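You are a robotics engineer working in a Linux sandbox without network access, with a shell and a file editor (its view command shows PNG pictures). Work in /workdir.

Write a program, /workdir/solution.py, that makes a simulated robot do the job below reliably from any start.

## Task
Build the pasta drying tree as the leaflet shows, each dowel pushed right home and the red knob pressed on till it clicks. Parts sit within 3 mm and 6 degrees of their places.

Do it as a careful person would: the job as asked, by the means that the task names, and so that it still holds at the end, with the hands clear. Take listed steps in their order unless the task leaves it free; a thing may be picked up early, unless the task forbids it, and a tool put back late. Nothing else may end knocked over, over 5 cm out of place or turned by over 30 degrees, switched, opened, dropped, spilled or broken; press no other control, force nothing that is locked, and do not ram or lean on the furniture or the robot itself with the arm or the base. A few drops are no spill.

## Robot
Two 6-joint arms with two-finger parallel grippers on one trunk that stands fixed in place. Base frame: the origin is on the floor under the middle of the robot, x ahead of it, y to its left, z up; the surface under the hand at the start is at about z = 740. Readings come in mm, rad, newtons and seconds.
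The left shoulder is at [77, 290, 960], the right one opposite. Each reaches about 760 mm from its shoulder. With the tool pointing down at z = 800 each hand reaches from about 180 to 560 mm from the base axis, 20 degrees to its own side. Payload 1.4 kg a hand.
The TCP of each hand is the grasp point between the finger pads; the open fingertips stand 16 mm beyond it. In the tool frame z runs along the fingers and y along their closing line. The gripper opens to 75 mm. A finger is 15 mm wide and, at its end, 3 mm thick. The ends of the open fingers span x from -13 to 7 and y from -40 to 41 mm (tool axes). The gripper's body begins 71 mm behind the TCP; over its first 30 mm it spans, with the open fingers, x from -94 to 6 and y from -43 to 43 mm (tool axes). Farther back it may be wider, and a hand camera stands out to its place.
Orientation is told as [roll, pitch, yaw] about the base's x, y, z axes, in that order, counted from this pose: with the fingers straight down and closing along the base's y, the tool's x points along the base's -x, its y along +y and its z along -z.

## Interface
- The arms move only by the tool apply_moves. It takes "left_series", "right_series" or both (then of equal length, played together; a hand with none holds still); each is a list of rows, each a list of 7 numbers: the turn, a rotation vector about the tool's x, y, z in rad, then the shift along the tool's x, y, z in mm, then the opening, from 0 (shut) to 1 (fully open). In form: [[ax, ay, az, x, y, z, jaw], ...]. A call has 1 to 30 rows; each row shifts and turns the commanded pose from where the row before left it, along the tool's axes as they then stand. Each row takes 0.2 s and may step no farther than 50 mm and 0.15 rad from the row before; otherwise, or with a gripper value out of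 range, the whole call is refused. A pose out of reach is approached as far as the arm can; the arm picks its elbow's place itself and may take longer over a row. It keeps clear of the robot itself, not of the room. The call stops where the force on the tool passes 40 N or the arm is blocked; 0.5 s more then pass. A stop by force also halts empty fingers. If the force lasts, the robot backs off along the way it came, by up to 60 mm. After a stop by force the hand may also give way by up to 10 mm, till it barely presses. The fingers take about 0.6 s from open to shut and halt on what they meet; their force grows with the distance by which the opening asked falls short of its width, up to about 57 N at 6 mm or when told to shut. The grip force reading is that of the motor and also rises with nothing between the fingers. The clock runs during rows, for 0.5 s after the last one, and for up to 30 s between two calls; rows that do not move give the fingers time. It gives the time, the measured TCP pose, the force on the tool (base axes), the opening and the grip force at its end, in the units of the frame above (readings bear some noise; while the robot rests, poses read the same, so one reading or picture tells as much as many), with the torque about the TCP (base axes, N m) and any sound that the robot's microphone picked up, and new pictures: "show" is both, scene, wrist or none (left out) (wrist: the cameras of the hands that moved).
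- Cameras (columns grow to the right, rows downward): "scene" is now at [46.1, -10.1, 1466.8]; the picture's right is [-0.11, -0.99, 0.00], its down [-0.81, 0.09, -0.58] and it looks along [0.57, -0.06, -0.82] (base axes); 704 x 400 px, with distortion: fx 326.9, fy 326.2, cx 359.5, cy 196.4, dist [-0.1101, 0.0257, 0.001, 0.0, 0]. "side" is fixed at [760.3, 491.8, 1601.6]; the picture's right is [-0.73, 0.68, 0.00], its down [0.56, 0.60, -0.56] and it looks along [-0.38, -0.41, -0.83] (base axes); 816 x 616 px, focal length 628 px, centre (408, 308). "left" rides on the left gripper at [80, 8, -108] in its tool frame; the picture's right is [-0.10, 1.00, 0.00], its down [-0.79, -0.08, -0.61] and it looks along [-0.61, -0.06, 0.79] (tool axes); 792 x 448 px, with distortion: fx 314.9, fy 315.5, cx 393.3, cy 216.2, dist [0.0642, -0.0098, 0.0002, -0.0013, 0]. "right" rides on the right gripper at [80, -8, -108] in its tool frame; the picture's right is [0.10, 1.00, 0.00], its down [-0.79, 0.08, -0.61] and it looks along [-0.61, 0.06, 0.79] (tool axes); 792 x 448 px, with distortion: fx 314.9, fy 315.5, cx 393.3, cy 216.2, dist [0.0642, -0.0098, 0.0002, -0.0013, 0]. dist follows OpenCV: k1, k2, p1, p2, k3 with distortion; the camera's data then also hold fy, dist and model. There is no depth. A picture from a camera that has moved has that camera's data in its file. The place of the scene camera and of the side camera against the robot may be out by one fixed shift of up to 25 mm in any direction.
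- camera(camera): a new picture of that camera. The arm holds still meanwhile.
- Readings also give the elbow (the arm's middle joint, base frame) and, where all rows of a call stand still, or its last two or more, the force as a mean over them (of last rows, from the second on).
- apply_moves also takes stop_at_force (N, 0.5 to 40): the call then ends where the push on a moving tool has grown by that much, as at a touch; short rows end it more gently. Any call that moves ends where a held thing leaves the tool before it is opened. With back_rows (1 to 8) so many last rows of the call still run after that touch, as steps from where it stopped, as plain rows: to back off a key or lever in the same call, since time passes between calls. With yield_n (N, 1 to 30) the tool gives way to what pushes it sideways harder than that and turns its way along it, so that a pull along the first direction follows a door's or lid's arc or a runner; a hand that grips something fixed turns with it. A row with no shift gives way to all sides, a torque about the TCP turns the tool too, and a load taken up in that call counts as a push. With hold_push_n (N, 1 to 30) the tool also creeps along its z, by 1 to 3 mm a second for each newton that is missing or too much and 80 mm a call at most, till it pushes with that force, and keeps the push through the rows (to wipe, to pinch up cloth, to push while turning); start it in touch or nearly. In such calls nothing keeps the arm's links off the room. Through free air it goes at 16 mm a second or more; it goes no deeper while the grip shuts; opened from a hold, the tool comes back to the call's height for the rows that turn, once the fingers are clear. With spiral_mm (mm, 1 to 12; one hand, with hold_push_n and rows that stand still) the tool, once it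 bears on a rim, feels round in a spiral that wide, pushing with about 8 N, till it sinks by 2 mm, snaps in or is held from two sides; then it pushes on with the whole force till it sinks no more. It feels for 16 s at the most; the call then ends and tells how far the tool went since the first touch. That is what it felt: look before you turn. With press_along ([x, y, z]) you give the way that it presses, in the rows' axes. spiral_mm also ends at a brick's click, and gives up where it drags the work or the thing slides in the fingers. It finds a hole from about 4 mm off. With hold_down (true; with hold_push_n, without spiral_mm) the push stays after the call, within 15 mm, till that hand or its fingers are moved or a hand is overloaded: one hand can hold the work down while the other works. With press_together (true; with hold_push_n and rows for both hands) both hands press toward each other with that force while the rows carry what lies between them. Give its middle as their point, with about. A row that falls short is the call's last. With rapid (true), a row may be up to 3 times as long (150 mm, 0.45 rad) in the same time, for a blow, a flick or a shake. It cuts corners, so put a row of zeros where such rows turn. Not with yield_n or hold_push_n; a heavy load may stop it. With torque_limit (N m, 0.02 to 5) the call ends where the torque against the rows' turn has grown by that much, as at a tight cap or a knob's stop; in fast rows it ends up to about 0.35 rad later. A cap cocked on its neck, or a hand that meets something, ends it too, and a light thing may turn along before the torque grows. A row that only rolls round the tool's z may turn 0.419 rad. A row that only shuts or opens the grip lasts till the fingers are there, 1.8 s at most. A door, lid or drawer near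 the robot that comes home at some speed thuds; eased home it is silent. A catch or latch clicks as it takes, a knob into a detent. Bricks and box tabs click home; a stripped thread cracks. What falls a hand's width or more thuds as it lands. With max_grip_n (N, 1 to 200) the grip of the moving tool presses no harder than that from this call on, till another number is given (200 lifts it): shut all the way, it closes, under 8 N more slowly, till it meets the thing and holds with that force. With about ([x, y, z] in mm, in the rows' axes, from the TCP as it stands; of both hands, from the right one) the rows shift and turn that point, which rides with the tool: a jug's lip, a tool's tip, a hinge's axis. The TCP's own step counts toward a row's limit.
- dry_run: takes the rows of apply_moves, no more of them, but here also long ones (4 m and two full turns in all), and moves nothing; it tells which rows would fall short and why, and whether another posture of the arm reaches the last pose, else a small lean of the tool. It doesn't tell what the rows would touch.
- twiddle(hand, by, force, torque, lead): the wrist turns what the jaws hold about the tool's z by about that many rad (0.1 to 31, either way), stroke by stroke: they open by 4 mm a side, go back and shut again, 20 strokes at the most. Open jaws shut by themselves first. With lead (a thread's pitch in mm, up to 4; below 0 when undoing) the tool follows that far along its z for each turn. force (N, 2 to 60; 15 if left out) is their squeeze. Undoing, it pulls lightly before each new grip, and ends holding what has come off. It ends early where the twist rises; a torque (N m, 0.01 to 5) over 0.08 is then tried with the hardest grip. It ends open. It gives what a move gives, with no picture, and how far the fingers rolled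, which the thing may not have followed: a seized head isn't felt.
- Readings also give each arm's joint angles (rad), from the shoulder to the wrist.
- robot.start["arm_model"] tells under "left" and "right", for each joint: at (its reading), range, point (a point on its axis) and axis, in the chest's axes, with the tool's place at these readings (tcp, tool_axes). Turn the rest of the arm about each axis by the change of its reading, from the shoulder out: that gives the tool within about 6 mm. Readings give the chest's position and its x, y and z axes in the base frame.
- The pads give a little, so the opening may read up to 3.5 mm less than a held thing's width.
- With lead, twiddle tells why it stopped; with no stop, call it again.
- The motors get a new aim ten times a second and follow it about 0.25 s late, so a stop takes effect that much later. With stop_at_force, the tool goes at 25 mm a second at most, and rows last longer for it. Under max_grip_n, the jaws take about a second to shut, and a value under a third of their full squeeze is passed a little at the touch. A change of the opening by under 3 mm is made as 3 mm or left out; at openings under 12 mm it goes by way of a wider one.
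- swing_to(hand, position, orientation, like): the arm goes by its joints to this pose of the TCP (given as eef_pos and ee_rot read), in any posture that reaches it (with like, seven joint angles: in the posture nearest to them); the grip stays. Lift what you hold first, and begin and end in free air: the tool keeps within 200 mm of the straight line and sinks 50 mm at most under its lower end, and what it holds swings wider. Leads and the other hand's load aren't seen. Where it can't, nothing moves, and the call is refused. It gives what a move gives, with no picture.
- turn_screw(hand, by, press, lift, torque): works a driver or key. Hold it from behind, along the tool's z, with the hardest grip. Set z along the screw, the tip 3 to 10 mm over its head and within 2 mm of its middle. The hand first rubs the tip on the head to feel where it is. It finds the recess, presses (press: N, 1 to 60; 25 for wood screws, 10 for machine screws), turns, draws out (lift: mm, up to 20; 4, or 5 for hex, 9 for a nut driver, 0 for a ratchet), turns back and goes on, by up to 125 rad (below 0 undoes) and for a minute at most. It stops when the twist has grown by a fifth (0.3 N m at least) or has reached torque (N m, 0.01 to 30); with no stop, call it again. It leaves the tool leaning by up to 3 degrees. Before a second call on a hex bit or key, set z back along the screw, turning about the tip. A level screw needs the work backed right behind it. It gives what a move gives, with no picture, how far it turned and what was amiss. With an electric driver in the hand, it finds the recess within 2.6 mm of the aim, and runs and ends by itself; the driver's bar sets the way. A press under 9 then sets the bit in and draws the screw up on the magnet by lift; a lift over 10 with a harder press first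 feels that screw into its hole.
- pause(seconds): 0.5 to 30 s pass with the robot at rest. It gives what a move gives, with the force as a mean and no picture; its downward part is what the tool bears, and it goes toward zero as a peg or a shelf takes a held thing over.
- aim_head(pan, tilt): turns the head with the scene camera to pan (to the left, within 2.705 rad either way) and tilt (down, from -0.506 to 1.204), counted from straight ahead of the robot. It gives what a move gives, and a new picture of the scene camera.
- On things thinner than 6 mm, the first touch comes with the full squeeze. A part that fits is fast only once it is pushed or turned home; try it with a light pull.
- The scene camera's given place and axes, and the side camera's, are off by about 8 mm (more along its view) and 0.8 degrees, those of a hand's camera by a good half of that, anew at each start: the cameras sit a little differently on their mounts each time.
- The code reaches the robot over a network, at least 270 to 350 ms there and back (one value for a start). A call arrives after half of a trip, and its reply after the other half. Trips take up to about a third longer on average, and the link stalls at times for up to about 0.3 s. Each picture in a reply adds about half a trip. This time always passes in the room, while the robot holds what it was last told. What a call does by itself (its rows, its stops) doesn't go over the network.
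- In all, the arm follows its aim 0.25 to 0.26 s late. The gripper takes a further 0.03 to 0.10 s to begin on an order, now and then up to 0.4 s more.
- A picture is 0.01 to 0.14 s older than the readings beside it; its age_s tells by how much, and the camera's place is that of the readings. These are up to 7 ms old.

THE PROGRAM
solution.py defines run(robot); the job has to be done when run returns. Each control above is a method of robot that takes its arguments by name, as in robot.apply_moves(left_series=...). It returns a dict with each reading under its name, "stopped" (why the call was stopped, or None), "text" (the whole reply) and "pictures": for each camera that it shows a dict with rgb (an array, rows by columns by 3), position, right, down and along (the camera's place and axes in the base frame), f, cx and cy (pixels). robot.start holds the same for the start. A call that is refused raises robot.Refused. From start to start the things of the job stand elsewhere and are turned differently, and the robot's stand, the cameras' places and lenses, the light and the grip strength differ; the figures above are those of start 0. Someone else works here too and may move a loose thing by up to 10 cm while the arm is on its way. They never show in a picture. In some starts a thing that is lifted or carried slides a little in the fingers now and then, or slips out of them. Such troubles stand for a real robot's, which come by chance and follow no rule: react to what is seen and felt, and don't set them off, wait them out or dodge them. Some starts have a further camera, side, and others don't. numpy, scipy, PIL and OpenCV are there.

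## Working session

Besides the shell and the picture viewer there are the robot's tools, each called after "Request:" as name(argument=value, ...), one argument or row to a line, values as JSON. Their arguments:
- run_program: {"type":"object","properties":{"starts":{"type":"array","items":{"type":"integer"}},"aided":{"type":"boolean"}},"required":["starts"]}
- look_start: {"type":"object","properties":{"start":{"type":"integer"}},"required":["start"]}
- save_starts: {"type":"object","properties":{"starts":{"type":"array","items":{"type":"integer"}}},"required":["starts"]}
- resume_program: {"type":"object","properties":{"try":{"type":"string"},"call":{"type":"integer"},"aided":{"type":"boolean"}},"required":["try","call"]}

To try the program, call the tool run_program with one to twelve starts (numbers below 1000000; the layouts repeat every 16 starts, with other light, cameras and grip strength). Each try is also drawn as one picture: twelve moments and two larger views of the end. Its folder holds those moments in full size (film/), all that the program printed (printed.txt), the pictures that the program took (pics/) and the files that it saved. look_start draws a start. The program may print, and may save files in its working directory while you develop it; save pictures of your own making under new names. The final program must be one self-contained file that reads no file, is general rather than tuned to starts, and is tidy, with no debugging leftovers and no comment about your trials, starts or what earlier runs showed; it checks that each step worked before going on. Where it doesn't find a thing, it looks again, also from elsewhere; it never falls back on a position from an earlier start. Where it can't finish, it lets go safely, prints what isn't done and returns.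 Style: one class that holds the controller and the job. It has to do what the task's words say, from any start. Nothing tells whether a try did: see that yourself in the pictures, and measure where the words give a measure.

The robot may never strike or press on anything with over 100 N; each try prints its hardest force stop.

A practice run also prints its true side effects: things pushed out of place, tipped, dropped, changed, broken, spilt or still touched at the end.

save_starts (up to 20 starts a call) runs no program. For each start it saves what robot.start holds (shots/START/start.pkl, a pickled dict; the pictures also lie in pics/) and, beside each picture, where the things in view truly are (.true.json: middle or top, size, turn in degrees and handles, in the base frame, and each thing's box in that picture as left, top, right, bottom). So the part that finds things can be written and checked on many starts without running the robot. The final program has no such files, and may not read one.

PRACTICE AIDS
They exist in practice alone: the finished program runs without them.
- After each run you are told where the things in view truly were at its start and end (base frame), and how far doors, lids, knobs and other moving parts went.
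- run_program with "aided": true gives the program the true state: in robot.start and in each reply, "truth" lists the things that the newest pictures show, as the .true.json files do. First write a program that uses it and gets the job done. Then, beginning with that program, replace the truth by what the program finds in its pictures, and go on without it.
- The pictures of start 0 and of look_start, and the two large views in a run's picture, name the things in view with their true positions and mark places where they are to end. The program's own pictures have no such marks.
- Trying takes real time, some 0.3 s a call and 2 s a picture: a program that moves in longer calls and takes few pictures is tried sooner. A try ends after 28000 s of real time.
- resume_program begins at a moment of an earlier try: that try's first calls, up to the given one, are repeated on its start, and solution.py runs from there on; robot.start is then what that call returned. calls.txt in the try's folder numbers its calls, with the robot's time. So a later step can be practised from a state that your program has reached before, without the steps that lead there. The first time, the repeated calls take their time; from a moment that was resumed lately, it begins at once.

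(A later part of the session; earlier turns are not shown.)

```bash
cd /workdir/dev; cat src/50_filter.py
```

```text
# ---------------------------------------------------------------------------------------------- the job

ARM_ERROR = np.diag((np.array([1.5, 1.5, 1.5, 2.0, 2.0, 3.0]) * DEGREE) ** 2)
ARM_PLAY = spread(1.8, 0.45)
READING_NOISE = spread(0.4, 0.1)
FLIP = spin(Z, np.pi)


class Job:
    """Sees, plans and moves. A step that fails raises RuntimeError and is tried again after a fresh look."""

    def __init__(self, robot):
        self.robot = robot
        self.values, self.parents, self.slots, self.covariance = {}, {}, {}, np.zeros((0, 0))
        self.joints, self.gap, self.force, self.mount = {}, {}, {}, {}
        self.lost, self.unchecked, self.table = set(KINDS), set(), None
        self.put('stand', None, frame(), spread(15, 0))
        self.put('neck', 'stand', frame(), spread(0, 0))
        self.put('scene', 'neck', frame(), spread((6, 6, 10), 0.7))
        for hand in HANDS:
            self.put(f'{hand} arm', None, np.zeros(6), ARM_ERROR)
            self.put(f'{hand} hand', f'{hand} arm', frame(), ARM_PLAY)
        self.read(robot.start)
        for hand in HANDS:
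            given = view_of(hand, robot.start['pictures'][hand]).given
            self.mount[hand] = inverse(arm_at(hand, self.joints[hand]).tool) @ given
            self.put(hand, f'{hand} hand', self.mount[hand], spread(4, 0.35))
        self.aim = dict(self.joints)
        self.trim = {hand: np.zeros(6) for hand in HANDS}
        self.jaw = dict.fromkeys(HANDS, FULL_GAP)

    # ------------------------------------------------------------------------------------------ the filter
    # Every camera, hand and thing is a node whose value is its pose on its parent; an arm's value is the
    # error of its joint readings. The covariance covers small changes of all the values.

    def put(self, name, parent, value, doubt):
        """Sets a node anew, forgetting what was known of it."""
        if name not in self.slots:
            self.slots[name] = slice(len(self.covariance), len(self.covariance) + 6)
            self.covariance = np.pad(self.covariance, (0, 6))
        slot = self.slots[name]
        self.covariance[slot], self.covariance[:, slot] = 0, 0
        self.covariance[slot, slot] = doubt
        self.values[name], self.parents[name] = value, parent

    def loosen(self, name, doubt):
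        self.covariance[self.slots[name], self.slots[name]] += doubt

    def locate(self, name):
        """A node's pose in the base frame, and how that moves with the values."""
        if name is None:
            return frame(), np.zeros((6, len(self.covariance)))
        pose, slopes = self.locate(self.parents[name])
        if name.endswith(' arm'):
            hand = name.split()[0]
            arm = arm_at(hand, self.joints[hand] + self.values[name])
            slopes[:, self.slots[name]] = np.c_[np.cross(arm.points, arm.axes), arm.axes].T
            return arm.tool, slopes
        pose = pose @ self.values[name]
        slopes[:, self.slots[name]] = adjoint(pose)
        return pose, slopes

    def pose(self, name):
        return self.locate(name)[0]

    def lineage(self, name):
        return [] if name is None else [name, *self.lineage(self.parents[name])]

    def things(self):
        return [name for name in KINDS if name in self.values and not self.lost.intersection(self.lineage(name))]

    def load(self, hand):
        return [name for name in self.things() if f'{hand} hand' in self.lineage(name)]

    def hang(self, name, parent):
        """Makes a node ride on another parent from now on."""
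        (pose, slopes), (base, base_slopes) = self.locate(name), self.locate(parent)
        change = np.eye(len(self.covariance))
        change[self.slots[name]] = adjoint(inverse(pose)) @ (slopes - base_slopes)
        self.covariance = change @ self.covariance @ change.T
        self.values[name], self.parents[name] = inverse(base) @ pose, parent

    def stepped(self, values, step):
        return {name: value + step[self.slots[name]] if value.ndim == 1 else value @ twist(step[self.slots[name]])
                for name, value in values.items()}

    def pin(self, name, base, place, shifts, degrees):
        """Tells the filter that a node lies at place on base, within these doubts along the node's own axes."""
        (pose, slopes), (base_pose, base_slopes) = self.locate(name), self.locate(base)
        slopes = adjoint(inverse(pose)) @ (slopes - base_slopes)
        gain = self.covariance @ slopes.T @ np.linalg.inv(slopes @ self.covariance @ slopes.T + spread(shifts, degrees))
        self.values = self.stepped(self.values, gain @ twist_of(inverse(pose) @ base_pose @ place))
        self.covariance = self.covariance - gain @ slopes @ self.covariance

    def read(self, reply):
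        for hand in HANDS:
            axes = Rotation.from_euler('xyz', reply[f'{hand}_ee_rot']).as_matrix()
            self.note_posture(hand, frame(reply[f'{hand}_eef_pos'], axes) @ hand_down())
            self.gap[hand], self.force[hand] = reply[f'{hand}_finger_gap'], np.array(reply[f'{hand}_wrist_force'])

    def note_posture(self, hand, tool):
        """Takes a reading of the tool's pose; the farther the arm has gone, the less is known of its play."""
        joints = joints_at(hand, tool)
        way = length(joints - self.joints.get(hand, joints))
        self.joints[hand] = joints
        if way > 1e-3:
            name, kept = f'{hand} hand', np.exp(-way / 0.8)
            self.values[name] = twist(kept * twist_of(self.values[name]))
            self.covariance[self.slots[name]] *= kept
            self.covariance[:, self.slots[name]] *= kept
            self.loosen(name, (1 - kept ** 2) * ARM_PLAY + READING_NOISE * min(1.0, way / 0.01))

    # ------------------------------------------------------------------------------------------ seeing

    def photo(self, camera):
        view = view_of(camera, self.robot.camera(camera=camera)['pictures'][camera])
        if camera == 'scene':
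            self.values['neck'] = view.given
        return view

    def blockers(self, camera, eye=None):
        """All that may stand in a camera's way, by name: solids, their pose in the camera's frame, and a margin."""
        back = inverse(self.pose(camera) if eye is None else eye)
        found = {name: (KINDS[name].fine.solids, back @ self.pose(name), 0.8) for name in self.things()}
        for hand in HANDS:
            if hand == camera:
                found[f'{hand} hand'] = (gripper_solids(self.gap[hand])[2:], inverse(self.values[hand]), 1.0)
            else:
                found[f'{hand} hand'] = (gripper_solids(self.gap[hand]), back @ self.pose(f'{hand} hand'), 3.0)
                for k, link in enumerate(arm_at(hand, self.joints[hand]).links[1:3]):
                    found[f'{hand} link {k}'] = (LINK_SOLIDS, back @ link, 0.0)
        return found

    def lay(self, sights, root, anew):
        """Lays each sight's edges into its picture; anew also works out which of them show."""
        blockers = {camera: self.blockers(camera) for camera in {s.view.camera for s in sights}} if anew else None
        for sight in sights:
            (eye, eye_slopes), (pose, slopes) = self.locate(sight.view.camera), self.locate(sight.name)
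            pose = inverse(eye) @ pose
            if anew:
                others = [b for name, b in blockers[sight.view.camera].items() if name != sight.name]
                sight.picks, sight.rim = outline(sight.view, sight.model, pose, others)
            sight.line = trace(sight.view, sight.model, pose, sight.picks)
            sight.modes = adjoint(inverse(eye)) @ (slopes - eye_slopes) @ root
        return [sight for sight in sights if len(sight.picks)]

    def hunt(self, sights):
        """A coarse search along the filter's main doubts for the step that best lays the silhouettes on wood."""
        stride = max(1, sum(sight.rim.sum() for sight in sights) // 200)
        rims = [(s, np.flatnonzero(s.rim)[::stride]) for s in sights if s.rim.any()]
        moves = [s.line.slopes[picks].reshape(-1, 6) @ s.modes for s, picks in rims]
        if not moves:
            return 0.0
        _, sizes, modes = np.linalg.svd(np.vstack(moves) / np.sqrt(sum(map(len, moves)) / 2), full_matrices=False)
        modes = modes[sizes > 1.0][:8].T
        if not modes.size:
            return 0.0
        random, mean, root = np.random.default_rng(0), np.zeros(modes.shape[1]), 1.3 * np.eye(modes.shape[1])
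        for gap, count in ((5, 5000), (4, 2000), (3, 1000), (2.5, 800), (2, 600), (1.5, 600)):
            tries = mean + random.standard_normal((count, len(mean))) @ root.T
            scores = -0.3 * np.sum(tries ** 2, 1)
            for (sight, picks), move in zip(rims, moves):
                pixels = sight.line.pixels[picks] + (tries @ (move @ modes).T).reshape(count, -1, 2)
                reach = gap * sight.line.normals[picks] * (0.5 if sight.view.camera == 'scene' else 1)
                scores += contrast(sight.view.tone, pixels - reach, pixels + reach).sum(1)
            best, weights = tries[np.argsort(-scores)[:30]], np.linspace(1, 0.1, 30) ** 2
            mean = np.average(best, 0, weights)
            root = np.linalg.cholesky(1.5 * np.atleast_2d(np.cov(best.T, aweights=weights)) + 0.03 * root @ root.T)
        return modes @ best[:5].mean(0)

    def fit(self, sights):
        """Updates the filter with the edges of these sights, and notes on each which of them were found."""
        sizes, axes = np.linalg.eigh(self.covariance)
        root = axes[:, sizes > 1e-12] * np.sqrt(sizes[sizes > 1e-12])
        prior, total = self.values, np.zeros(root.shape[1])
        total += self.hunt(self.lay(sights, root, True))
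        for number, width in enumerate((4, 3, 2, 1.4, 1, 0.7, 0.5, 0.5)):
            self.values = self.stepped(prior, root @ total)
            shown = self.lay(sights, root, number in (0, 4))
            for sight in shown:
                sight.width = max(0.5, width * (0.6 if sight.view.camera == 'scene' else 1))
                sight.offsets, sight.trust = edges_near(sight.view, sight.line, max(3, round(2 * sight.width)))
                sight.slopes = np.einsum('nij,ni->nj', sight.line.slopes, sight.line.normals)
                sight.density = np.clip(np.r_[length(np.diff(sight.line.pixels, axis=0)), 3] / 3, 0.2, 1)
            step = np.zeros(len(total))
            for _ in range(3):
                information, pull = np.eye(len(total)), -total
                for sight in shown:
                    weights, offsets = self.match(sight, sight.slopes @ (sight.modes @ step))
                    information = information + sight.modes.T @ (sight.slopes.T * weights @ sight.slopes) @ sight.modes
                    pull = pull + sight.modes.T @ (sight.slopes.T @ (weights * offsets))
                step = np.linalg.solve(information, pull)
            total += step
        self.values = self.stepped(prior, root @ total)
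        self.covariance = root @ np.linalg.solve(information, root.T)

    @staticmethod
    def match(sight, expected):
        """Picks for each sample the edge that agrees best with the offset expected; gives weights and offsets."""
        agreement = sight.trust / (1 + ((sight.offsets - expected[:, None]) / (1.5 * sight.width)) ** 2) ** 2
        best = (np.arange(len(expected)), np.argmax(agreement, 1))
        sight.hits = (np.abs(sight.offsets[best] - expected) < np.clip(0.7 * sight.line.scale, 1, 2.5)) & (sight.trust[best] > 0.15)
        return agreement[best] * sight.density / max(1.0, sight.width) ** 2, sight.offsets[best]

    def support(self, name, sights):
        """The share of a thing's edges that was found, for that way of moving it in which the share is least."""
        found = expected = np.linalg.inv(spread(2.0, 3.0))
        for sight in sights:
            slopes = sight.slopes @ adjoint(inverse(self.pose(sight.view.camera)) @ self.pose(name) @ frame(KINDS[name].middle))
            weights = sight.density * np.where(sight.rim, 1, 0.3)
            found, expected = found + slopes.T * (weights * sight.hits) @ slopes, expected + slopes.T * weights @ slopes
        return np.linalg.eigvals(np.linalg.solve(expected, found)).real.min()

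    def see(self, views, names=None):
        """Fits the things to the pictures. Gives, for each thing that should show, whether it is where it was thought."""
        names = [name for name in self.things() if KINDS[name].tracked] if names is None else names
        sights = [Box(view=view, name=name, model=KINDS[name].fine) for view in views for name in names
                  if in_picture(view, carry(inverse(self.pose(view.camera)) @ self.pose(name), KINDS[name].balls[:, :3]), -40).any()]
        before, seen = (self.values, self.covariance), {}
        while sights:
            self.fit(sights)
            for name in {sight.name for sight in sights}:
                own = [sight for sight in sights if sight.name == name and len(sight.picks)]
                if sum(sight.density.sum() for sight in own) > 8:
                    seen[name] = self.support(name, own) > 0.3
            if all(seen.get(sight.name, True) for sight in sights):
                break
            self.values, self.covariance = before
            sights = [sight for sight in sights if seen.get(sight.name, False)]
        return seen

    def look(self, *cameras):
        return self.see([self.photo(camera) for camera in cameras])

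    def find_mount(self, hand, views):
        """Finds where a hand's camera sits, from the edges of the open fingers."""
        model, mount = finger_marks(self.gap[hand]), self.mount[hand]
        moves = np.column_stack(mesh(*[np.arange(-12, 12.1, 1.5)] * 3))
        scores = 0
        for view in views:
            normals = trace(view, model, inverse(mount), slice(None)).normals
            pixels = project(view, carry(inverse(mount), model.points - moves[:, None]))
            image = np.log(view.image + 15)
            profile = np.array([sample(image, pixels + step * normals) for step in range(-3, 4)])
            scores = scores + np.minimum(length(profile[2:] - profile[:-2]).max(0), 0.25).mean(1)
        self.put(hand, f'{hand} hand', frame(moves[np.argmax(scores)]) @ mount, spread(1.5, 0.35))
        self.fit([Box(view=view, name=f'{hand} hand', model=model) for view in views])
        self.loosen(hand, spread(0.3, 0.1))

    def find_turn(self, name, views):
        """Finds how a standing post is turned, from its tenon or its holes."""
        thing, angles = KINDS[name], np.arange(0, 360 if KINDS[name].pits else 180, 4) * DEGREE
        scores = np.zeros(len(angles))
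        for view in views:
            blockers = [blocker for other, blocker in self.blockers(view.camera).items() if other != name]
            for k, pose in enumerate(inverse(self.pose(view.camera)) @ self.pose(name) @ spin(Z, angles)):
                picks, _ = outline(view, thing.fine, pose, blockers)
                if len(picks):
                    offsets, trust = edges_near(view, trace(view, thing.fine, pose, picks), 2)
                    scores[k] += np.mean((trust / (1 + offsets ** 2)).max(1)) + 0.1 * darkness(view, thing, pose, blockers)
        self.values[name] = self.values[name] @ spin(Z, angles[np.argmax(scores)])
        self.loosen(name, spread(0, (0, 0, 3)))
```

```bash
cd /workdir/dev; cat src/55_survey.py src/60_motion.py
```

```text
    # ------------------------------------------------------------------------------------------ finding things

    def find_table(self, view):
        """Finds the table top by its colour, and the leaflet as the large grey patch that stands on it."""
        x, y = np.meshgrid(np.arange(100, 1100, 10.0), np.arange(-900, 900, 10.0), indexing='ij')
        cells = np.stack([x, y, np.full(x.shape, TABLE)], -1)
        points = carry(inverse(self.pose('scene')), cells)
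        colour = np.log(sample(cv2.blur(view.image, (3, 3)), project(view, points)) + 5)
        hue = colour - colour.mean(-1, keepdims=True)
        usual = np.median(hue[(x > 300) & (x < 600) & (y > -400) & (y < 200)], 0)
        alike = length(hue - usual) < max(0.08, 0.55 * length(usual))
        self.table = ConvexHull(cells[largest_blob(alike & in_picture(view, points), 3)][:, :2]).equations
        patch = cells[largest_blob(~alike & (hue[..., 0] - hue[..., 2] < 0.35) & (self.inside_table(cells) > 0) & (x > 400), 3)]
        if len(patch) > 60:
            angles = np.arange(-45, 46, 2) * DEGREE
            depths = patch[:, :2] @ np.array([np.cos(angles), np.sin(angles)])
            fronts = depths < np.percentile(depths, 2, axis=0) + 15
            best = np.argmax(fronts.sum(0))
            self.spot('leaflet', frame(patch[fronts[:, best]].mean(0)) @ spin(Z, angles[best]) @ shift(x=-10), view)

    def inside_table(self, points):
        """How far points lie inside the table's edge."""
        return -(points[..., :2] @ self.table[:, :2].T + self.table[:, 2]).max(-1)

    def search(self, view, tone, thing, stances):
        """Tries a thing all over the table in each of the stances: gives poses and scores, the best first."""
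        eye = self.pose(view.camera)
        x, y = np.meshgrid(np.arange(100, 1000, thing.pitch), np.arange(-850, 850, thing.pitch))
        cells = np.stack([x, y, np.full(x.shape, TABLE)], -1)
        found = [(np.zeros((0, 4, 4)), np.zeros(0))]
        for stance, turns in stances:
            middle = carry(stance, thing.middle)
            points = carry(inverse(eye), cells + middle[2] * Z)
            pixels = project(view, points)
            red, green, blue = np.moveaxis(np.log(sample(cv2.blur(view.image, (3, 3)), pixels) + 5), -1, 0)
            likely = red - green > 0.55 if thing is KNOB else red - blue > 0.2
            spots = cells[likely & np.isfinite(sample(tone, pixels)) & in_picture(view, points) & (self.inside_table(cells) > -15)]
            if len(spots):
                found.append(scan(view, eye, tone, thing, spin(Z, turns * DEGREE) @ shift(*-middle[:2]) @ stance, spots))
        poses, scores = (np.concatenate(part) for part in zip(*found))
        order = np.argsort(-scores)
        return poses[order], scores[order]

    def spot(self, name, pose, view):
        """Enters a thing at a pose that was measured in a picture, so that it shares that camera's error."""
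        thing, eye = KINDS[name], self.pose(view.camera)
        upright = np.abs(pose[2, :3]) > 0.7
        doubt = spread(8, np.where(upright, 12 if name in POSTS else 3, 20))
        ray = unit(carry(inverse(pose), eye[:3, 3]) - thing.middle)
        doubt[:3, :3] += np.outer(ray, ray) * 300 ** 2
        self.put(name, view.camera, inverse(eye) @ pose, doubt)
        self.hang(name, None)
        self.pin(name, None, self.pose(name), np.where(upright, 0.2, 1e3), np.where(upright, 1e3, 0.1))
        self.lost.discard(name)
        self.unchecked.add(name)

    def jog(self, name, shift_doubt, turn_doubt):
        """Allows for a thing's having slid on the table."""
        upright = np.abs(self.pose(name)[2, :3]) > 0.7
        self.loosen(name, spread(shift_doubt * ~upright, turn_doubt * upright))

    def pick_out(self, view):
        """Looks in one picture for all the parts that are lost."""
        eye, tone, found = self.pose(view.camera), view.tone.copy(), {}
        for name in self.things():
            if KINDS[name].tracked:
                blank(view, eye, tone, KINDS[name], self.pose(name))
        for name in ('foot', 'cross', 'drilled', 'plain', 'knob'):
            if name in self.lost:
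                poses, scores = self.search(view, tone, KINDS[name], STANCES[name])
                if len(scores) and scores[0] > 0.5:
                    found[name] = poses[0]
                    blank(view, eye, tone, KINDS[name], poses[0])
        if 'foot' in found and 'cross' in found:
            bars = (found['foot'] @ spin(Z, np.pi / 2), found['cross'])
            nearby = shift(*mesh((-4, 0, 4), (-8, -4, 0, 4, 8)))
            holes = [max(darkness(view, CROSS, pose) for pose in inverse(eye) @ bar @ nearby) for bar in bars]
            if holes[0] > holes[1]:
                found['cross'], found['foot'] = bars[0], bars[1] @ spin(Z, np.pi / 2)
        missing = [name for name in DOWELS if name in self.lost]
        if missing:
            poses, scores = self.search(view, tone, DOWEL, STANCES['dowel'])
            poses = poses[scores > 0.45]
            while missing and len(poses):
                found[missing.pop(0)] = poses[0]
                apart = np.abs(carry(inverse(poses[0]), carry(poses, DOWEL.middle)) - DOWEL.middle)
                poses = poses[(apart[:, 1] > 25) | (apart[:, 2] > 150)]
        for name, pose in found.items():
            self.spot(name, pose, view)
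        for name in found:
            self.doubt(self.see([view], [name]), [name])
            self.jog(name, 1.5, 0.5)
        if 'rack' in self.lost and not self.lost.intersection(DOWELS):
            middles = np.array([carry(self.pose(name), DOWEL.middle) for name in DOWELS])
            self.spot('rack', shift(*middles.mean(0)[:2], TABLE) @ spin(Z, heading(self.pose(DOWELS[0])[:3, 2])), view)

    def doubt(self, seen, names):
        """Gives up those of the named things that were not where they should have shown."""
        self.lost.update(name for name in names if not seen.get(name, True))

    # ------------------------------------------------------------------------------------------ room to move

    def posture(self, hand, poses):
        """The joint readings at which the hand truly has these poses."""
        return joints_at(hand, poses @ inverse(self.values[f'{hand} hand'])) - self.values[f'{hand} arm']

    def layout(self, *but):
        """The poses of all things but the named ones and what rides on them."""
        return {name: self.pose(name) for name in self.things() if not set(but).intersection(self.lineage(name))}

    def cargo(self, name):
        """The balls that fill a thing and all that rides on it, in the frame of that thing or hand."""
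        back = inverse(self.pose(name))
        return np.vstack([np.zeros((0, 4))] + [place_balls(back @ self.pose(other), KINDS[other].balls)
                                               for other in self.things() if name in self.lineage(other)])

    def body(self, hand, joints, gap, cargo):
        """The balls that fill an arm in these postures: those of the fingers and their load, and all the others."""
        arm = arm_at(hand, joints + self.values[f'{hand} arm'])
        tool = arm.tool @ self.values[f'{hand} hand']
        return (place_balls(tool, np.vstack([finger_balls(gap), cargo])),
                np.concatenate([place_balls(tool, HAND_BALLS), link_balls(arm)], -2))

    def balls(self, hand):
        return np.vstack(self.body(hand, self.joints[hand], self.gap[hand], self.cargo(f'{hand} hand')))

    def room(self, hand, joints, gap, layout, cargo=np.zeros((0, 4)), touch=(), other=None):
        """How far an arm keeps from everything in each posture. The fingers may touch the things named in touch."""
        ends, rest = self.body(hand, joints, gap, cargo)
        whole = np.concatenate([ends, rest], -2)
        gaps = [(whole[..., 2] - whole[..., 3]).min(-1) - TABLE, gap_to_box(whole, *ROBOT_PLATE), gap_to_box(whole, *ROBOT_MAST)]
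        gaps.append(gap_to_box(whole[..., :-len(LINK_BALLS), :], frame(SHOULDER[hand]), ARM_FOOT))
        for name, pose in layout.items():
            gaps += [gap_to_box(rest if name in touch else whole, pose @ centre, half) for centre, half in KINDS[name].boxes]
        if other is not None:
            gaps.append(gap_to_balls(whole, other))
        return np.where(leeway(joints) < 0, -50, np.min(gaps, 0))

    def route(self, hand, goal, margin=22.0):
        """Postures that lead from the present one to goal, clear of everything."""
        start = np.clip(self.joints[hand], JOINT_LOW + 1e-3, JOINT_HIGH - 1e-3)
        setting = dict(gap=max(self.gap[hand], self.jaw[hand]), layout=self.layout(f'{hand} hand'),
                       cargo=self.cargo(f'{hand} hand'), other=self.balls(OTHER[hand]))
        ends = np.array([start, goal])
        end_room = self.room(hand, ends, **setting)

        def travel(a, b):
            return length((a - b) * JOINT_LEVER)

        def clear(a, b):
            way = np.linspace(a, b, int(travel(a, b) / 12) + 2)
            needed = np.minimum(margin, (end_room - 1 + 0.08 * travel(way[:, None], ends)).min(1))
            return np.all(self.room(hand, way, **setting) >= needed)

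        if clear(start, goal):
            return [goal]
        random = np.random.default_rng(1)
        vias = start + random.uniform(-0.1, 1.1, (900, 1)) * (goal - start) + random.normal(0, 0.35, (900, 6)) * random.uniform(0.3, 1.5, (900, 1))
        vias = vias[self.room(hand, vias, **setting) > margin + 5]
        vias = vias[np.argsort(travel(vias, start) + travel(vias, goal))[:150]]
        out, back = [], []
        for via in vias:
            leaves, arrives = clear(start, via), clear(via, goal)
            if leaves and arrives:
                return [via, goal]
            out += [via] * bool(leaves)
            back += [via] * bool(arrives)
        pairs = sorted(((a, b) for a in out for b in back), key=lambda p: travel(start, p[0]) + travel(*p) + travel(p[1], goal))
        for a, b in pairs[:200]:
            if clear(a, b):
                return [a, b, goal]
        if margin > 10:
            return self.route(hand, goal, margin / 2)
        raise RuntimeError(f'the {hand} arm finds no free way')

    # ------------------------------------------------------------------------------------------ moving

    def send(self, ways, **options):
        """Leads the hands' aims through these postures, a row each, and lets them come to rest. Gives the reply."""
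        count, rows = max(map(len, ways.values())) + 1, {}
        for hand, way in ways.items():
            way = np.vstack([self.aim[hand], way, np.repeat(way[-1:], count - len(way), 0)])
            tools = arm_at(hand, way).tool
            steps = [twist_of(step).tolist() for step in inverse(tools[:-1]) @ tools[1:]]
            rows[hand], self.aim[hand] = [[*step[3:], *step[:3], self.jaw[hand] / FULL_GAP] for step in steps], way[-1]
        for first in range(0, count, 30):
            reply = self.robot.apply_moves(**{f'{hand}_series': part[first:first + 30] for hand, part in rows.items()}, **options)
            self.read(reply)
            if reply['stopped']:
                for hand in ways:
                    self.aim[hand] = self.joints[hand] + self.trim[hand]
                raise RuntimeError(f'a move was stopped: {reply["stopped"]}')
        return reply

    def paced(self, hand, way, stride):
        """Picks rows from a dense way: easing in and out, and stride mm long at the most."""
        way = np.vstack([self.aim[hand], way])
        tools = arm_at(hand, way).tool
        steps = inverse(tools[:-1]) @ tools[1:]
        turns = Rotation.from_matrix(steps[:, :3, :3]).magnitude()
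        along = np.r_[0, np.cumsum(np.maximum(length(steps[:, :3, 3]), 300 * turns) + 1e-6)]
        shares = np.linspace(0, 1, int(1.5 * along[-1] / stride) + 2)[1:]
        return np.column_stack([np.interp(along[-1] * shares ** 2 * (3 - 2 * shares), along, column) for column in way.T])

    def aims(self, hand, way):
        """The aims under which the soft, rubbing joints follow a way of postures."""
        lead = np.clip((way - np.vstack([self.joints[hand], way[:-1]])) * len(way) / 1e-3, -1, 1)
        return way + self.trim[hand] + JOINT_FRICTION * lead

    def travel(self, hand, goal):
        """Goes to a posture, round whatever is in the way."""
        corners, rows = [self.joints[hand], *self.route(hand, goal)], []
        for start, end in zip(corners, corners[1:]):
            self.send({hand: self.paced(hand, self.aims(hand, np.linspace(start, end, 30)[1:]), 38)})

    def slide(self, hand, pose, stride=15.0):
        """Goes straight to a pose."""
        way = self.posture(hand, glide(self.pose(f'{hand} hand'), pose, np.linspace(0, 1, 13)[1:]))
        if leeway(way).min() < -0.04:
            raise RuntimeError(f'the {hand} arm does not reach')
        self.send({hand: self.paced(hand, self.aims(hand, way), stride)})

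    def nudge(self, hand, pose, tolerance=0.7):
        """Goes straight to a pose in free air, and trims the aim until the readings agree."""
        goal = self.posture(hand, pose)
        self.slide(hand, pose)
        for _ in range(3):
            miss = twist_of(inverse(arm_at(hand, goal).tool) @ arm_at(hand, self.joints[hand]).tool)
            if length(miss * (1, 1, 1, 120, 120, 120)) < tolerance:
                break
            self.trim[hand] = self.trim[hand] + 0.7 * np.clip(goal - self.joints[hand], -0.03, 0.03)
            self.send({hand: self.aims(hand, goal[None])})

    def set_jaws(self, hand, gap):
        self.jaw[hand] = gap
        self.send({hand: self.aim[hand][None]})

    def park(self, hand):
        goal = joints_at(hand, PARK[hand])
        if length(goal - self.joints[hand]) > 0.1:
            self.travel(hand, goal)

    def watch(self, hand, point, distance, pitch, through=(), across=None):
        """Brings a hand's camera to where it has a free view of a point, if so wanted at right angles to a line."""
        bearing = heading(point - SHOULDER[hand])
        yaws, pitches, ranges = mesh(np.arange(-75, 76, 15) * DEGREE, np.arange(0, 76, 12.5) * DEGREE, distance * np.array([1, 1.2, 1.5, 1.9]))
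        sight = self.values[hand][:3, 3] + np.outer(ranges, (-np.sin(0.35), 0, np.cos(0.35)))
        poses = frame(point) @ hand_down(pitches, bearing + yaws) @ frame(-sight)
        joints = self.posture(hand, poses)
        room = self.room(hand, joints, self.gap[hand], self.layout(f'{hand} hand'), other=self.balls(OTHER[hand]))
        costs = strain(joints) + 2 * (pitches - pitch) ** 2 + 2 * (ranges / distance - 1) + np.clip(35 - room, 0, None) / 15
        if across is not None:
            costs += 2 * np.cos(bearing + yaws - across) ** 2
        for k in [k for k in np.argsort(costs) if room[k] > 15]:
            eye = poses[k] @ self.values[hand]
            before = carry(inverse(eye), point) * (1 - 32 / ranges[k])
            if not any(hidden(carry(inverse(pose), before[None]), inverse(pose)[:3, 3], solids, 8)[0]
                       for name, (solids, pose, _) in self.blockers(hand, eye).items() if name not in (f'{hand} hand', *through)):
                self.travel(hand, joints[k])
                return True
        return False
```

```bash
cd /workdir/dev; cat src/70_steps.py src/90_run.py debug.py script_mount.py build.sh last.sh
```

```text
    # ------------------------------------------------------------------------------------------ getting ready

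    def get_ready(self):
        """Parks the hands, measures where their cameras sit, and finds the table."""
        for hand in HANDS:
            views = [view_of(hand, self.robot.start['pictures'][hand])]
            self.travel(hand, joints_at(hand, shift(z=20) @ glide(self.pose(f'{hand} hand'), PARK[hand], [0.5])[0]))
            views.append(self.photo(hand))
            self.park(hand)
            self.find_mount(hand, views + [self.photo(hand)])
        self.find_table(self.overview(0.0))

    def overview(self, pan):
        view = view_of('scene', self.robot.aim_head(pan=pan, tilt=1.0)['pictures']['scene'])
        self.values['neck'] = view.given
        return view

    def survey(self):
        """Parks the free hands, and looks over the table till every part is found."""
        for hand in HANDS:
            if not self.load(hand):
                self.park(hand)
        for pan in (0.0, -0.35, 0.35):
            view = self.overview(pan)
            self.doubt(self.see([view]), [name for name in self.things() if self.parents[name] is None])
            self.pick_out(view)
            if not any(KINDS[name].tracked for name in self.lost):
                break

    def inspect(self, name, hands=None):
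        """Takes a close look at a thing with a hand's camera."""
        middle = carry(self.pose(name), KINDS[name].middle)
        for hand in hands or sorted(HANDS, key=lambda hand: length(middle - SHOULDER[hand])):
            if self.load(hand):
                continue
            if length(self.pose(f'{OTHER[hand]} hand')[:3, 3] - middle) < 350 and not self.load(OTHER[hand]):
                self.park(OTHER[hand])
            if self.watch(hand, middle + (0, 0, 0.5 * KINDS[name].middle[2]), 240, 0.45, [name]):
                view = self.photo(hand)
                self.jog(name, 4, 2)
                seen = self.see([view])
                if name in POSTS and seen.get(name):
                    self.find_turn(name, [view])
                    seen = self.see([view], [name])
                if seen.get(name):
                    self.unchecked.discard(name)
                    return
        self.lost.add(name)
        raise RuntimeError(f'the {KINDS[name].label} is not where it was')

    def make_sure(self, name):
        """Sees to it that the place of a thing is known from close by."""
        if name not in self.things():
            self.survey()
        if name not in self.things():
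            raise RuntimeError(f'the {KINDS[name].label} is nowhere to be seen')
        if name in self.unchecked:
            self.inspect(name)

    # ------------------------------------------------------------------------------------------ carrying

    def ease(self, hand, name, pose, grips, layout, rise):
        """The cost of each grip on a thing at this pose, for a hand that comes along its fingers and lifts by rise."""
        holds = pose @ grips.poses
        joints = self.posture(hand, np.array([holds, holds @ shift(z=-STAND_OFF), shift(z=rise) @ holds]))
        costs, reached = np.full(len(holds), np.inf), leeway(joints).min(0) > 0.02
        if reached.any():
            room = self.room(hand, joints[:2, reached], grips.opening, {**layout, name: pose}, touch=[name]).min(0)
            costs[reached] = np.where(room > 2, strain(joints[:, reached]).mean(0) + np.clip(10 - room, 0, None) / 10, np.inf)
        return costs

    def plan(self, name, goals, grips, rise, hands=HANDS, pose=None):
        """The best hand and grip for taking a thing to one of the goals, or None."""
        pose, layout, plans = self.pose(name) if pose is None else pose, self.layout(name), []
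        for hand in hands:
            taking = grips.costs + self.ease(hand, name, pose, grips, layout, LIFT)
            for number, goal in enumerate(goals if np.isfinite(taking).any() else []):
                costs = taking + self.ease(hand, name, goal, grips, layout, rise)
                best = np.argmin(costs)
                plans.append(Box(hand=hand, grip=grips.poses[best], width=grips.widths[best], opening=grips.opening,
                                 goal=number, cost=costs[best]))
        return min((plan for plan in plans if np.isfinite(plan.cost)), key=lambda plan: plan.cost, default=None)

    def confirm(self, name, *cameras):
        """Looks, and gives up the step unless the thing is where it was thought to be."""
        if not self.look(*cameras).get(name, True):
            self.lost.add(name)
            raise RuntimeError(f'the {KINDS[name].label} is not where it was')

    def take_hold(self, hand, name, grip, width, opening):
        """Closes a hand on a thing, looking at it on the way in."""
        self.jaw[hand] = opening
        self.travel(hand, self.posture(hand, self.pose(name) @ grip @ shift(z=-STAND_OFF)))
        self.confirm(name, hand)
        self.slide(hand, self.pose(name) @ grip @ shift(z=-22))
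        self.confirm(name, hand)
        self.nudge(hand, self.pose(name) @ grip, 1.2)
        self.set_jaws(hand, 0.0)
        if not width - 5 < self.gap[hand] < width + 2:
            self.let_go(hand, opening)
            self.lost.add(name)
            raise RuntimeError(f'the fingers missed the {KINDS[name].label}')

    def pick_up(self, name, plan):
        hand = plan.hand
        self.take_hold(hand, name, plan.grip, plan.width, plan.opening)
        self.hang(name, f'{hand} hand')
        self.loosen(name, spread(1.5, 1.5))
        self.slide(hand, shift(z=LIFT) @ self.pose(f'{hand} hand'))
        self.confirm(name, hand)

    def let_go(self, hand, opening):
        """Opens the fingers and draws them back."""
        self.set_jaws(hand, opening)
        self.trim[hand] = np.zeros(6)
        self.slide(hand, self.pose(f'{hand} hand') @ shift(z=-STAND_OFF), 20)

    def holding(self, hand, name, pose):
        """The pose of the hand at which the thing that it holds has this pose."""
        return pose @ inverse(self.values[name])

    def set_down(self, name, plan, pose):
        hand = plan.hand
        self.travel(hand, self.posture(hand, self.holding(hand, name, shift(z=LIFT) @ pose)))
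        self.loosen(name, spread(2, 2))
        self.confirm(name, hand)
        self.nudge(hand, self.holding(hand, name, shift(z=6) @ pose), 1.5)
        self.slide(hand, self.holding(hand, name, shift(z=-4) @ pose), 5)
        now = self.pose(name)
        self.hang(name, None)
        self.loosen(name, spread(3, 3))
        self.pin(name, None, shift(*now[:2, 3], TABLE) @ spin(Z, heading(now[:3, 0])), (1e3, 1e3, 0.05), (0.03, 0.03, 1e3))
        self.let_go(hand, plan.opening)
        self.confirm(name, hand)

    def miss(self, name, base, place):
        """How a part lies off a place on its base, along and about the axes of that place."""
        return twist_of(inverse(self.pose(base) @ place) @ self.pose(name))

    def line_up(self, hand, name, base, place, tolerance):
        """Steers a held part to a place on its base, by what both hands' cameras see."""
        for _ in range(6):
            self.nudge(hand, self.holding(hand, name, self.pose(base) @ place), tolerance)
            self.loosen(name, spread(0.3, 0.2))
            self.confirm(name, *HANDS)
            miss = self.miss(name, base, place)
            if length(miss * (1, 1, 0.4, 30, 30, 30)) < tolerance:
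                break

    def bearing(self, hand, point, force):
        """By how much the joints' aims must lead for the hand to push with this force at this point."""
        arm = arm_at(hand, self.joints[hand] + self.values[f'{hand} arm'])
        return np.cross(arm.axes, point - arm.points) @ force / JOINT_STIFFNESS


def run(robot):
    Job(robot).run()

import pickle, time, traceback
np.set_printoptions(precision=2, suppress=True, linewidth=200)
TRUE = {'pegged foot bar': 'foot', 'cross bar': 'cross', 'plain post': 'plain', 'drilled post': 'drilled', 'top knob': 'knob'}


class Spy:
    def __init__(s, robot, job):
        s.robot, s.job, s.start, s.calls, s.Refused, s.pics = robot, job, robot.start, 0, robot.Refused, []
        s.truth, s.clock = robot.start.get('truth'), 0

    def __getattr__(s, name):
        def call(**k):
            r = getattr(s.robot, name)(**k)
            s.calls += 1
            s.clock = r.get('clock', s.clock)
            if r.get('truth'):
                s.truth = r['truth']
            for cam, p in r.get('pictures', {}).items():
                s.pics.append((s.calls, cam))
                if KEEP:
                    pickle.dump(dict(picture=p, truth=r.get('truth'), state=s.job.state()), open(f'pic_{s.job.base + s.calls:04d}_{cam}.pkl', 'wb'))
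            if r.get('stopped') or any(w in r.get('text', '').lower() for w in ('sound', 'click', 'thud', 'heard', 'short')):
                s.job.note('TEXT', [l for l in r['text'].split('\n') if not l.startswith(('left_', 'right_', 'chest', 'head', 'clock'))])
            return r
        return call


class Debug(Job):
    def __init__(s, robot):
        s.file, s.base = open('notes.txt', 'w'), 0
        super().__init__(Spy(robot, s))

    def state(s):
        return {k: v for k, v in s.__dict__.items() if k not in ('robot', 'file')}

    def checkpoint(s, tag):
        state = s.state(); state['base'] = s.base + s.robot.calls
        pickle.dump(state, open(f'state_{state["base"]:04d}.pkl', 'wb'))
        s.note('CHECKPOINT', tag)

    def restore(s, path):
        s.__dict__.update(pickle.load(open(path, 'rb')))

    def note(s, *a):
        print(f'[{s.base + s.robot.calls} {s.robot.clock:.0f}s]', *a, file=s.file, flush=True)

    def fit(s, sights):
        super().fit(sights)
        s.last = [Box(camera=x.view.camera, name=x.name, share=x.hits.mean() if len(x.picks) else 0, n=len(x.picks)) for x in sights]
        for view in {id(x.view): x.view for x in sights}.values():
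            im = cv2.resize(np.clip(view.image, 0, 255).astype(np.uint8), None, fx=2, fy=2, interpolation=cv2.INTER_CUBIC)
            for x in sights:
                if x.view is view and len(x.picks):
                    for p, hit in zip(x.line.pixels, x.hits):
                        cv2.circle(im, tuple(int(v) for v in np.round(((p + 0.5) * 2 - 0.5) * 16)), 12, (0, 255, 0) if hit else (255, 0, 255), -1, cv2.LINE_AA, 4)
            if view.camera != 'scene':
                im = im[::-1, ::-1]
            n = s.base + s.robot.calls
            k = s.__dict__.setdefault('fits', {}); k[n, view.camera] = k.get((n, view.camera), 0) + 1
            cv2.imwrite(f'fit_{n:04d}_{view.camera}{k[n, view.camera]}.jpg', im[..., ::-1], [1, 85])

    def support(s, name, sights):
        v = s.sup[name] = super().support(name, sights)
        return v

    def see(s, views, names=None):
        t = time.time(); s.last = []; s.sup = {}
        seen = super().see(views, names)
        s.note('see', ''.join(v.camera[0] for v in views), ' '.join(f'{n.replace("dowel ", "d")}={100*v:.0f}' for n, v in sorted(s.sup.items())),
               'MISSED' * (not all(seen.values())), *[n for n in seen if not seen[n]])
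        return seen

    def miss(s, name, base, place):
        m = super().miss(name, base, place)
        s.note('miss', name, m[:3], np.degrees(m[3:]))
        return m

    def true(s, name, base='foot'):
        T = {TRUE.get(t['name']): t for t in s.robot.truth or []}
        if name in T and base in T:
            return f"{np.array(T[name]['centre']) - T[base]['centre']} z{T[name]['foot_top_z']} yaw{T[name]['yaw'] - T[base]['yaw']} tilt{T[name]['tilt']}"

    def errors(s):
        out = []
        for t in s.robot.truth or []:
            name = TRUE.get(t['name'])
            if name in s.things():
                P = s.pose(name); c = carry(P, np.array([0, 0, t['size'][2] / 2]))
                out.append(f"{name} {c - t['centre']} {wrapped(np.degrees(heading(P[:3, 0])) - t['yaw'], 360 if name == 'drilled' else 180):.1f} tilt{t['tilt']}")
        s.note('errors', ' | '.join(out))


exec(open('/workdir/dev/script.py').read())
KEEP = False
def mount(j, name, base, places, depth):
    plan = j.plan(name, [j.pose(base) @ p for p in places], GRIPS[name], depth + 25)
    hand, place = plan.hand, places[plan.goal]
    j.note('PLAN', name, hand, plan.cost, plan.grip[:3, 3], plan.grip[:3, 2])
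    j.park(OTHER[hand])
    j.pick_up(name, plan); j.note('gap', j.gap[hand], twist_of(j.values[name] @ plan.grip))
    j.travel(hand, j.posture(hand, j.holding(hand, name, j.pose(base) @ place @ shift(z=depth + 25))))
    j.loosen(name, spread(2, 2))
    j.watch(OTHER[hand], carry(j.pose(base) @ place, np.array([0, 0, depth])), 190, 0.7, [name, base])
    j.confirm(name, *HANDS)
    j.line_up(hand, name, base, place @ shift(z=depth + 4), 0.7)
    j.checkpoint('lined up ' + name)
    for z in list(np.arange(depth - 4, 0, -8)) + [-3]:
        j.slide(hand, j.holding(hand, name, j.pose(base) @ place @ shift(z=z)), 3)
        j.note('to', z, j.force[hand]); j.miss(name, base, place)
    j.loosen(name, spread(1, 1)); j.jog('foot', 1, 0.5); j.look(*HANDS); j.miss(name, base, place); j.note(j.true(name))
    for f in (4, 8, 12, 16, 20, 25):
        z = j.miss(name, base, place)[2]
        q = j.posture(hand, j.holding(hand, name, j.pose(base) @ place @ shift(z=z)))
        j.send({hand: j.paced(hand, (q + j.trim[hand] + j.bearing(hand, j.pose(f'{hand} hand')[:3, 3], -f * Z))[None], 10)})
        j.note('force', f, j.force[hand])
    z = j.miss(name, base, place)[2]
    j.slide(hand, j.holding(hand, name, j.pose(base) @ place @ shift(z=z)))
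    j.loosen(name, spread(1, 1)); j.jog('foot', 1, 0.5); j.look(*HANDS); j.miss(name, base, place); j.note(j.true(name))
    j.hang(name, base); j.loosen(name, spread(1, 1))
    j.let_go(hand, plan.opening)
    j.look(*HANDS); j.miss(name, base, place); j.note(j.true(name))
    j.checkpoint('mounted ' + name)

def run(robot):
    j = Debug(robot)
    try:
        j.get_ready(); j.survey(); j.errors(); j.note('lost', j.lost)
        for name in ('foot', 'cross', 'drilled', 'plain', 'knob'):
            j.inspect(name)
        j.errors()
        j.checkpoint('inspected')
        goals = shift(410, -20, TABLE) @ spin(Z, np.array([20, 200]) * DEGREE)
        plan = j.plan('foot', goals, GRIPS['foot'], LIFT); j.park(OTHER[plan.hand])
        j.pick_up('foot', plan); j.set_down('foot', plan, goals[plan.goal]); j.errors()
        j.checkpoint('foot')
        mount(j, 'cross', 'foot', [frame(), FLIP], 41)
        mount(j, 'plain', 'foot', [shift(z=30), shift(z=30) @ FLIP], 26)
        mount(j, 'drilled', 'plain', [shift(z=PLAIN_HEIGHT), shift(z=PLAIN_HEIGHT) @ FLIP], 22)
    except Exception:
        j.note(traceback.format_exc()); print(traceback.format_exc()[-600:])
#!/bin/bash
# build.sh [debug]
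cd /workdir/dev
cat src/[1-8]*.py > main.py
if [ "$1" = debug ]; then (cat main.py; grep -v '^exec(open' debug.py; cat script.py) > ../solution.py; else cat main.py src/9*.py > ../solution.py; fi
#!/bin/bash
# last.sh [from-call] [grep -v pattern]: notes of the newest run
cd /workdir/runs; d=$(ls -d [0-9]* | tail -1); echo $d
awk -v f=${1:-0} '{n=substr($1,2)+0; if (substr($1,1,1)!="[" || n>=f) print}' $d/notes.txt | grep -Ev "${2:-^$}" | sed -E 's/ d[0-9]=([4-9][0-9]|100)//g' | cut -c1-220
```

```bash
cd /workdir/runs/011_start7; ls | head -80; tail -15 notes.txt; cat calls.txt | tail -25
```

```text
calls.txt
film
film.png
fit_0004_left1.jpg
fit_0004_left2.jpg
fit_0004_left3.jpg
fit_0008_right1.jpg
fit_0008_right2.jpg
fit_0008_right3.jpg
fit_0010_scene1.jpg
fit_0010_scene10.jpg
fit_0010_scene11.jpg
fit_0010_scene12.jpg
fit_0010_scene13.jpg
fit_0010_scene2.jpg
fit_0010_scene3.jpg
fit_0010_scene4.jpg
fit_0010_scene5.jpg
fit_0010_scene6.jpg
fit_0010_scene7.jpg
fit_0010_scene8.jpg
fit_0010_scene9.jpg
fit_0012_left1.jpg
fit_0012_left2.jpg
fit_0014_right1.jpg
fit_0016_right1.jpg
fit_0016_right2.jpg
fit_0018_left1.jpg
fit_0018_left2.jpg
fit_0021_right1.jpg
fit_0024_left1.jpg
fit_0026_left1.jpg
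fit_0030_left1.jpg
fit_0033_left1.jpg
fit_0041_left1.jpg
fit_0044_right1.jpg
fit_0046_right1.jpg
fit_0050_right1.jpg
fit_0055_left1.jpg
fit_0055_right1.jpg
fit_0061_left1.jpg
fit_0061_right1.jpg
fit_0067_left1.jpg
fit_0067_right1.jpg
fit_0070_left1.jpg
fit_0070_right1.jpg
fit_0073_left1.jpg
fit_0073_right1.jpg
fit_0081_left1.jpg
fit_0081_right1.jpg
fit_0090_left1.jpg
fit_0090_right1.jpg
fit_0094_left1.jpg
fit_0094_right1.jpg
fit_0098_right1.jpg
fit_0100_right1.jpg
fit_0106_right1.jpg
fit_0111_left1.jpg
fit_0111_right1.jpg
fit_0117_left1.jpg
fit_0117_right1.jpg
fit_0123_left1.jpg
fit_0123_right1.jpg
fit_0129_left1.jpg
fit_0129_right1.jpg
fit_0135_left1.jpg
fit_0135_right1.jpg
fit_0138_left1.jpg
fit_0138_right1.jpg
fit_0144_left1.jpg
fit_0144_right1.jpg
fit_0153_left1.jpg
fit_0153_right1.jpg
fit_0157_left1.jpg
fit_0157_right1.jpg
fit_0163_left1.jpg
fit_0165_left1.jpg
fit_0171_left1.jpg
fit_0176_left1.jpg
fit_0176_left2.jpg
[165 297s] see l cross=100 drilled=81 
[171 306s] see l cross=100 drilled=47 
[171 306s] gap 39.7 [-5.54 -0.03 -9.65 -0.   -0.    0.  ]
[176 318s] see lr cross=6 d1=93 d2=58 d3=100 d4=82 d5=81 d6=54 d7=72 d8=78 drilled=25 foot=100 knob=100 plain=86 MISSED cross drilled
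[176 318s] Traceback (most recent call last):
  File "solution.py", line 1324, in run
    mount(j, 'drilled', 'plain', [shift(z=PLAIN_HEIGHT), shift(z=PLAIN_HEIGHT) @ FLIP], 22)
    ~~~~~^^^^^^^^^^^^^^^^^^^^^^^^^^^^^^^^^^^^^^^^^^^^^^^^^^^^^^^^^^^^^^^^^^^^^^^^^^^^^^^^^^
  File "solution.py", line 1290, in mount
    j.confirm(name, *HANDS)
    ~~~~~~~~~^^^^^^^^^^^^^^
  File "solution.py", line 1120, in confirm
    raise RuntimeError(f'the {KINDS[name].label} is not where it was')
RuntimeError: the drilled post is not where it was

152 270.2 s camera
153 270.8 s camera
154 272.9 s apply_moves
155 275.0 s apply_moves
156 275.4 s camera
157 276.0 s camera
158 280.0 s apply_moves
159 285.3 s apply_moves
160 288.5 s apply_moves
161 291.8 s apply_moves
162 294.8 s apply_moves
163 295.2 s camera
164 297.2 s apply_moves
165 297.6 s camera
166 299.6 s apply_moves
167 301.0 s apply_moves
168 302.3 s apply_moves
169 303.8 s apply_moves
170 306.0 s apply_moves
171 306.5 s camera
172 309.6 s apply_moves
173 312.1 s apply_moves
174 317.6 s apply_moves
175 318.0 s camera
176 318.6 s camera
```

View /workdir/runs/011_start7/fit_0171_left1.jpg

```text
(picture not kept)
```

```bash
cd /workdir/runs/011_start7; cat ../../dev/mont.py; python3 ../../dev/mont.py /tmp/m.jpg 2 0.5 0 fit_0163_left1.jpg fit_0165_left1.jpg fit_0176_left1.jpg fit_0176_right1.jpg
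```

```text
import sys,glob
from PIL import Image,ImageDraw
# usage: mont.py out cols scale rot files...
out,cols,sc,rot=sys.argv[1],int(sys.argv[2]),float(sys.argv[3]),int(sys.argv[4])
fs=sys.argv[5:]
ims=[Image.open(f).convert('RGB').rotate(rot) for f in fs]
ims=[i.resize((int(i.width*sc),int(i.height*sc)),Image.LANCZOS) for i in ims]
w=max(i.width for i in ims);h=max(i.height for i in ims)
W=Image.new('RGB',(w*cols,h*((len(ims)+cols-1)//cols)))
for k,(i,f) in enumerate(zip(ims,fs)):
    ImageDraw.Draw(i).text((3,3),f.split('/')[-1],fill=(255,255,0))
    W.paste(i,(w*(k%cols),h*(k//cols)))
W.save(out)
```

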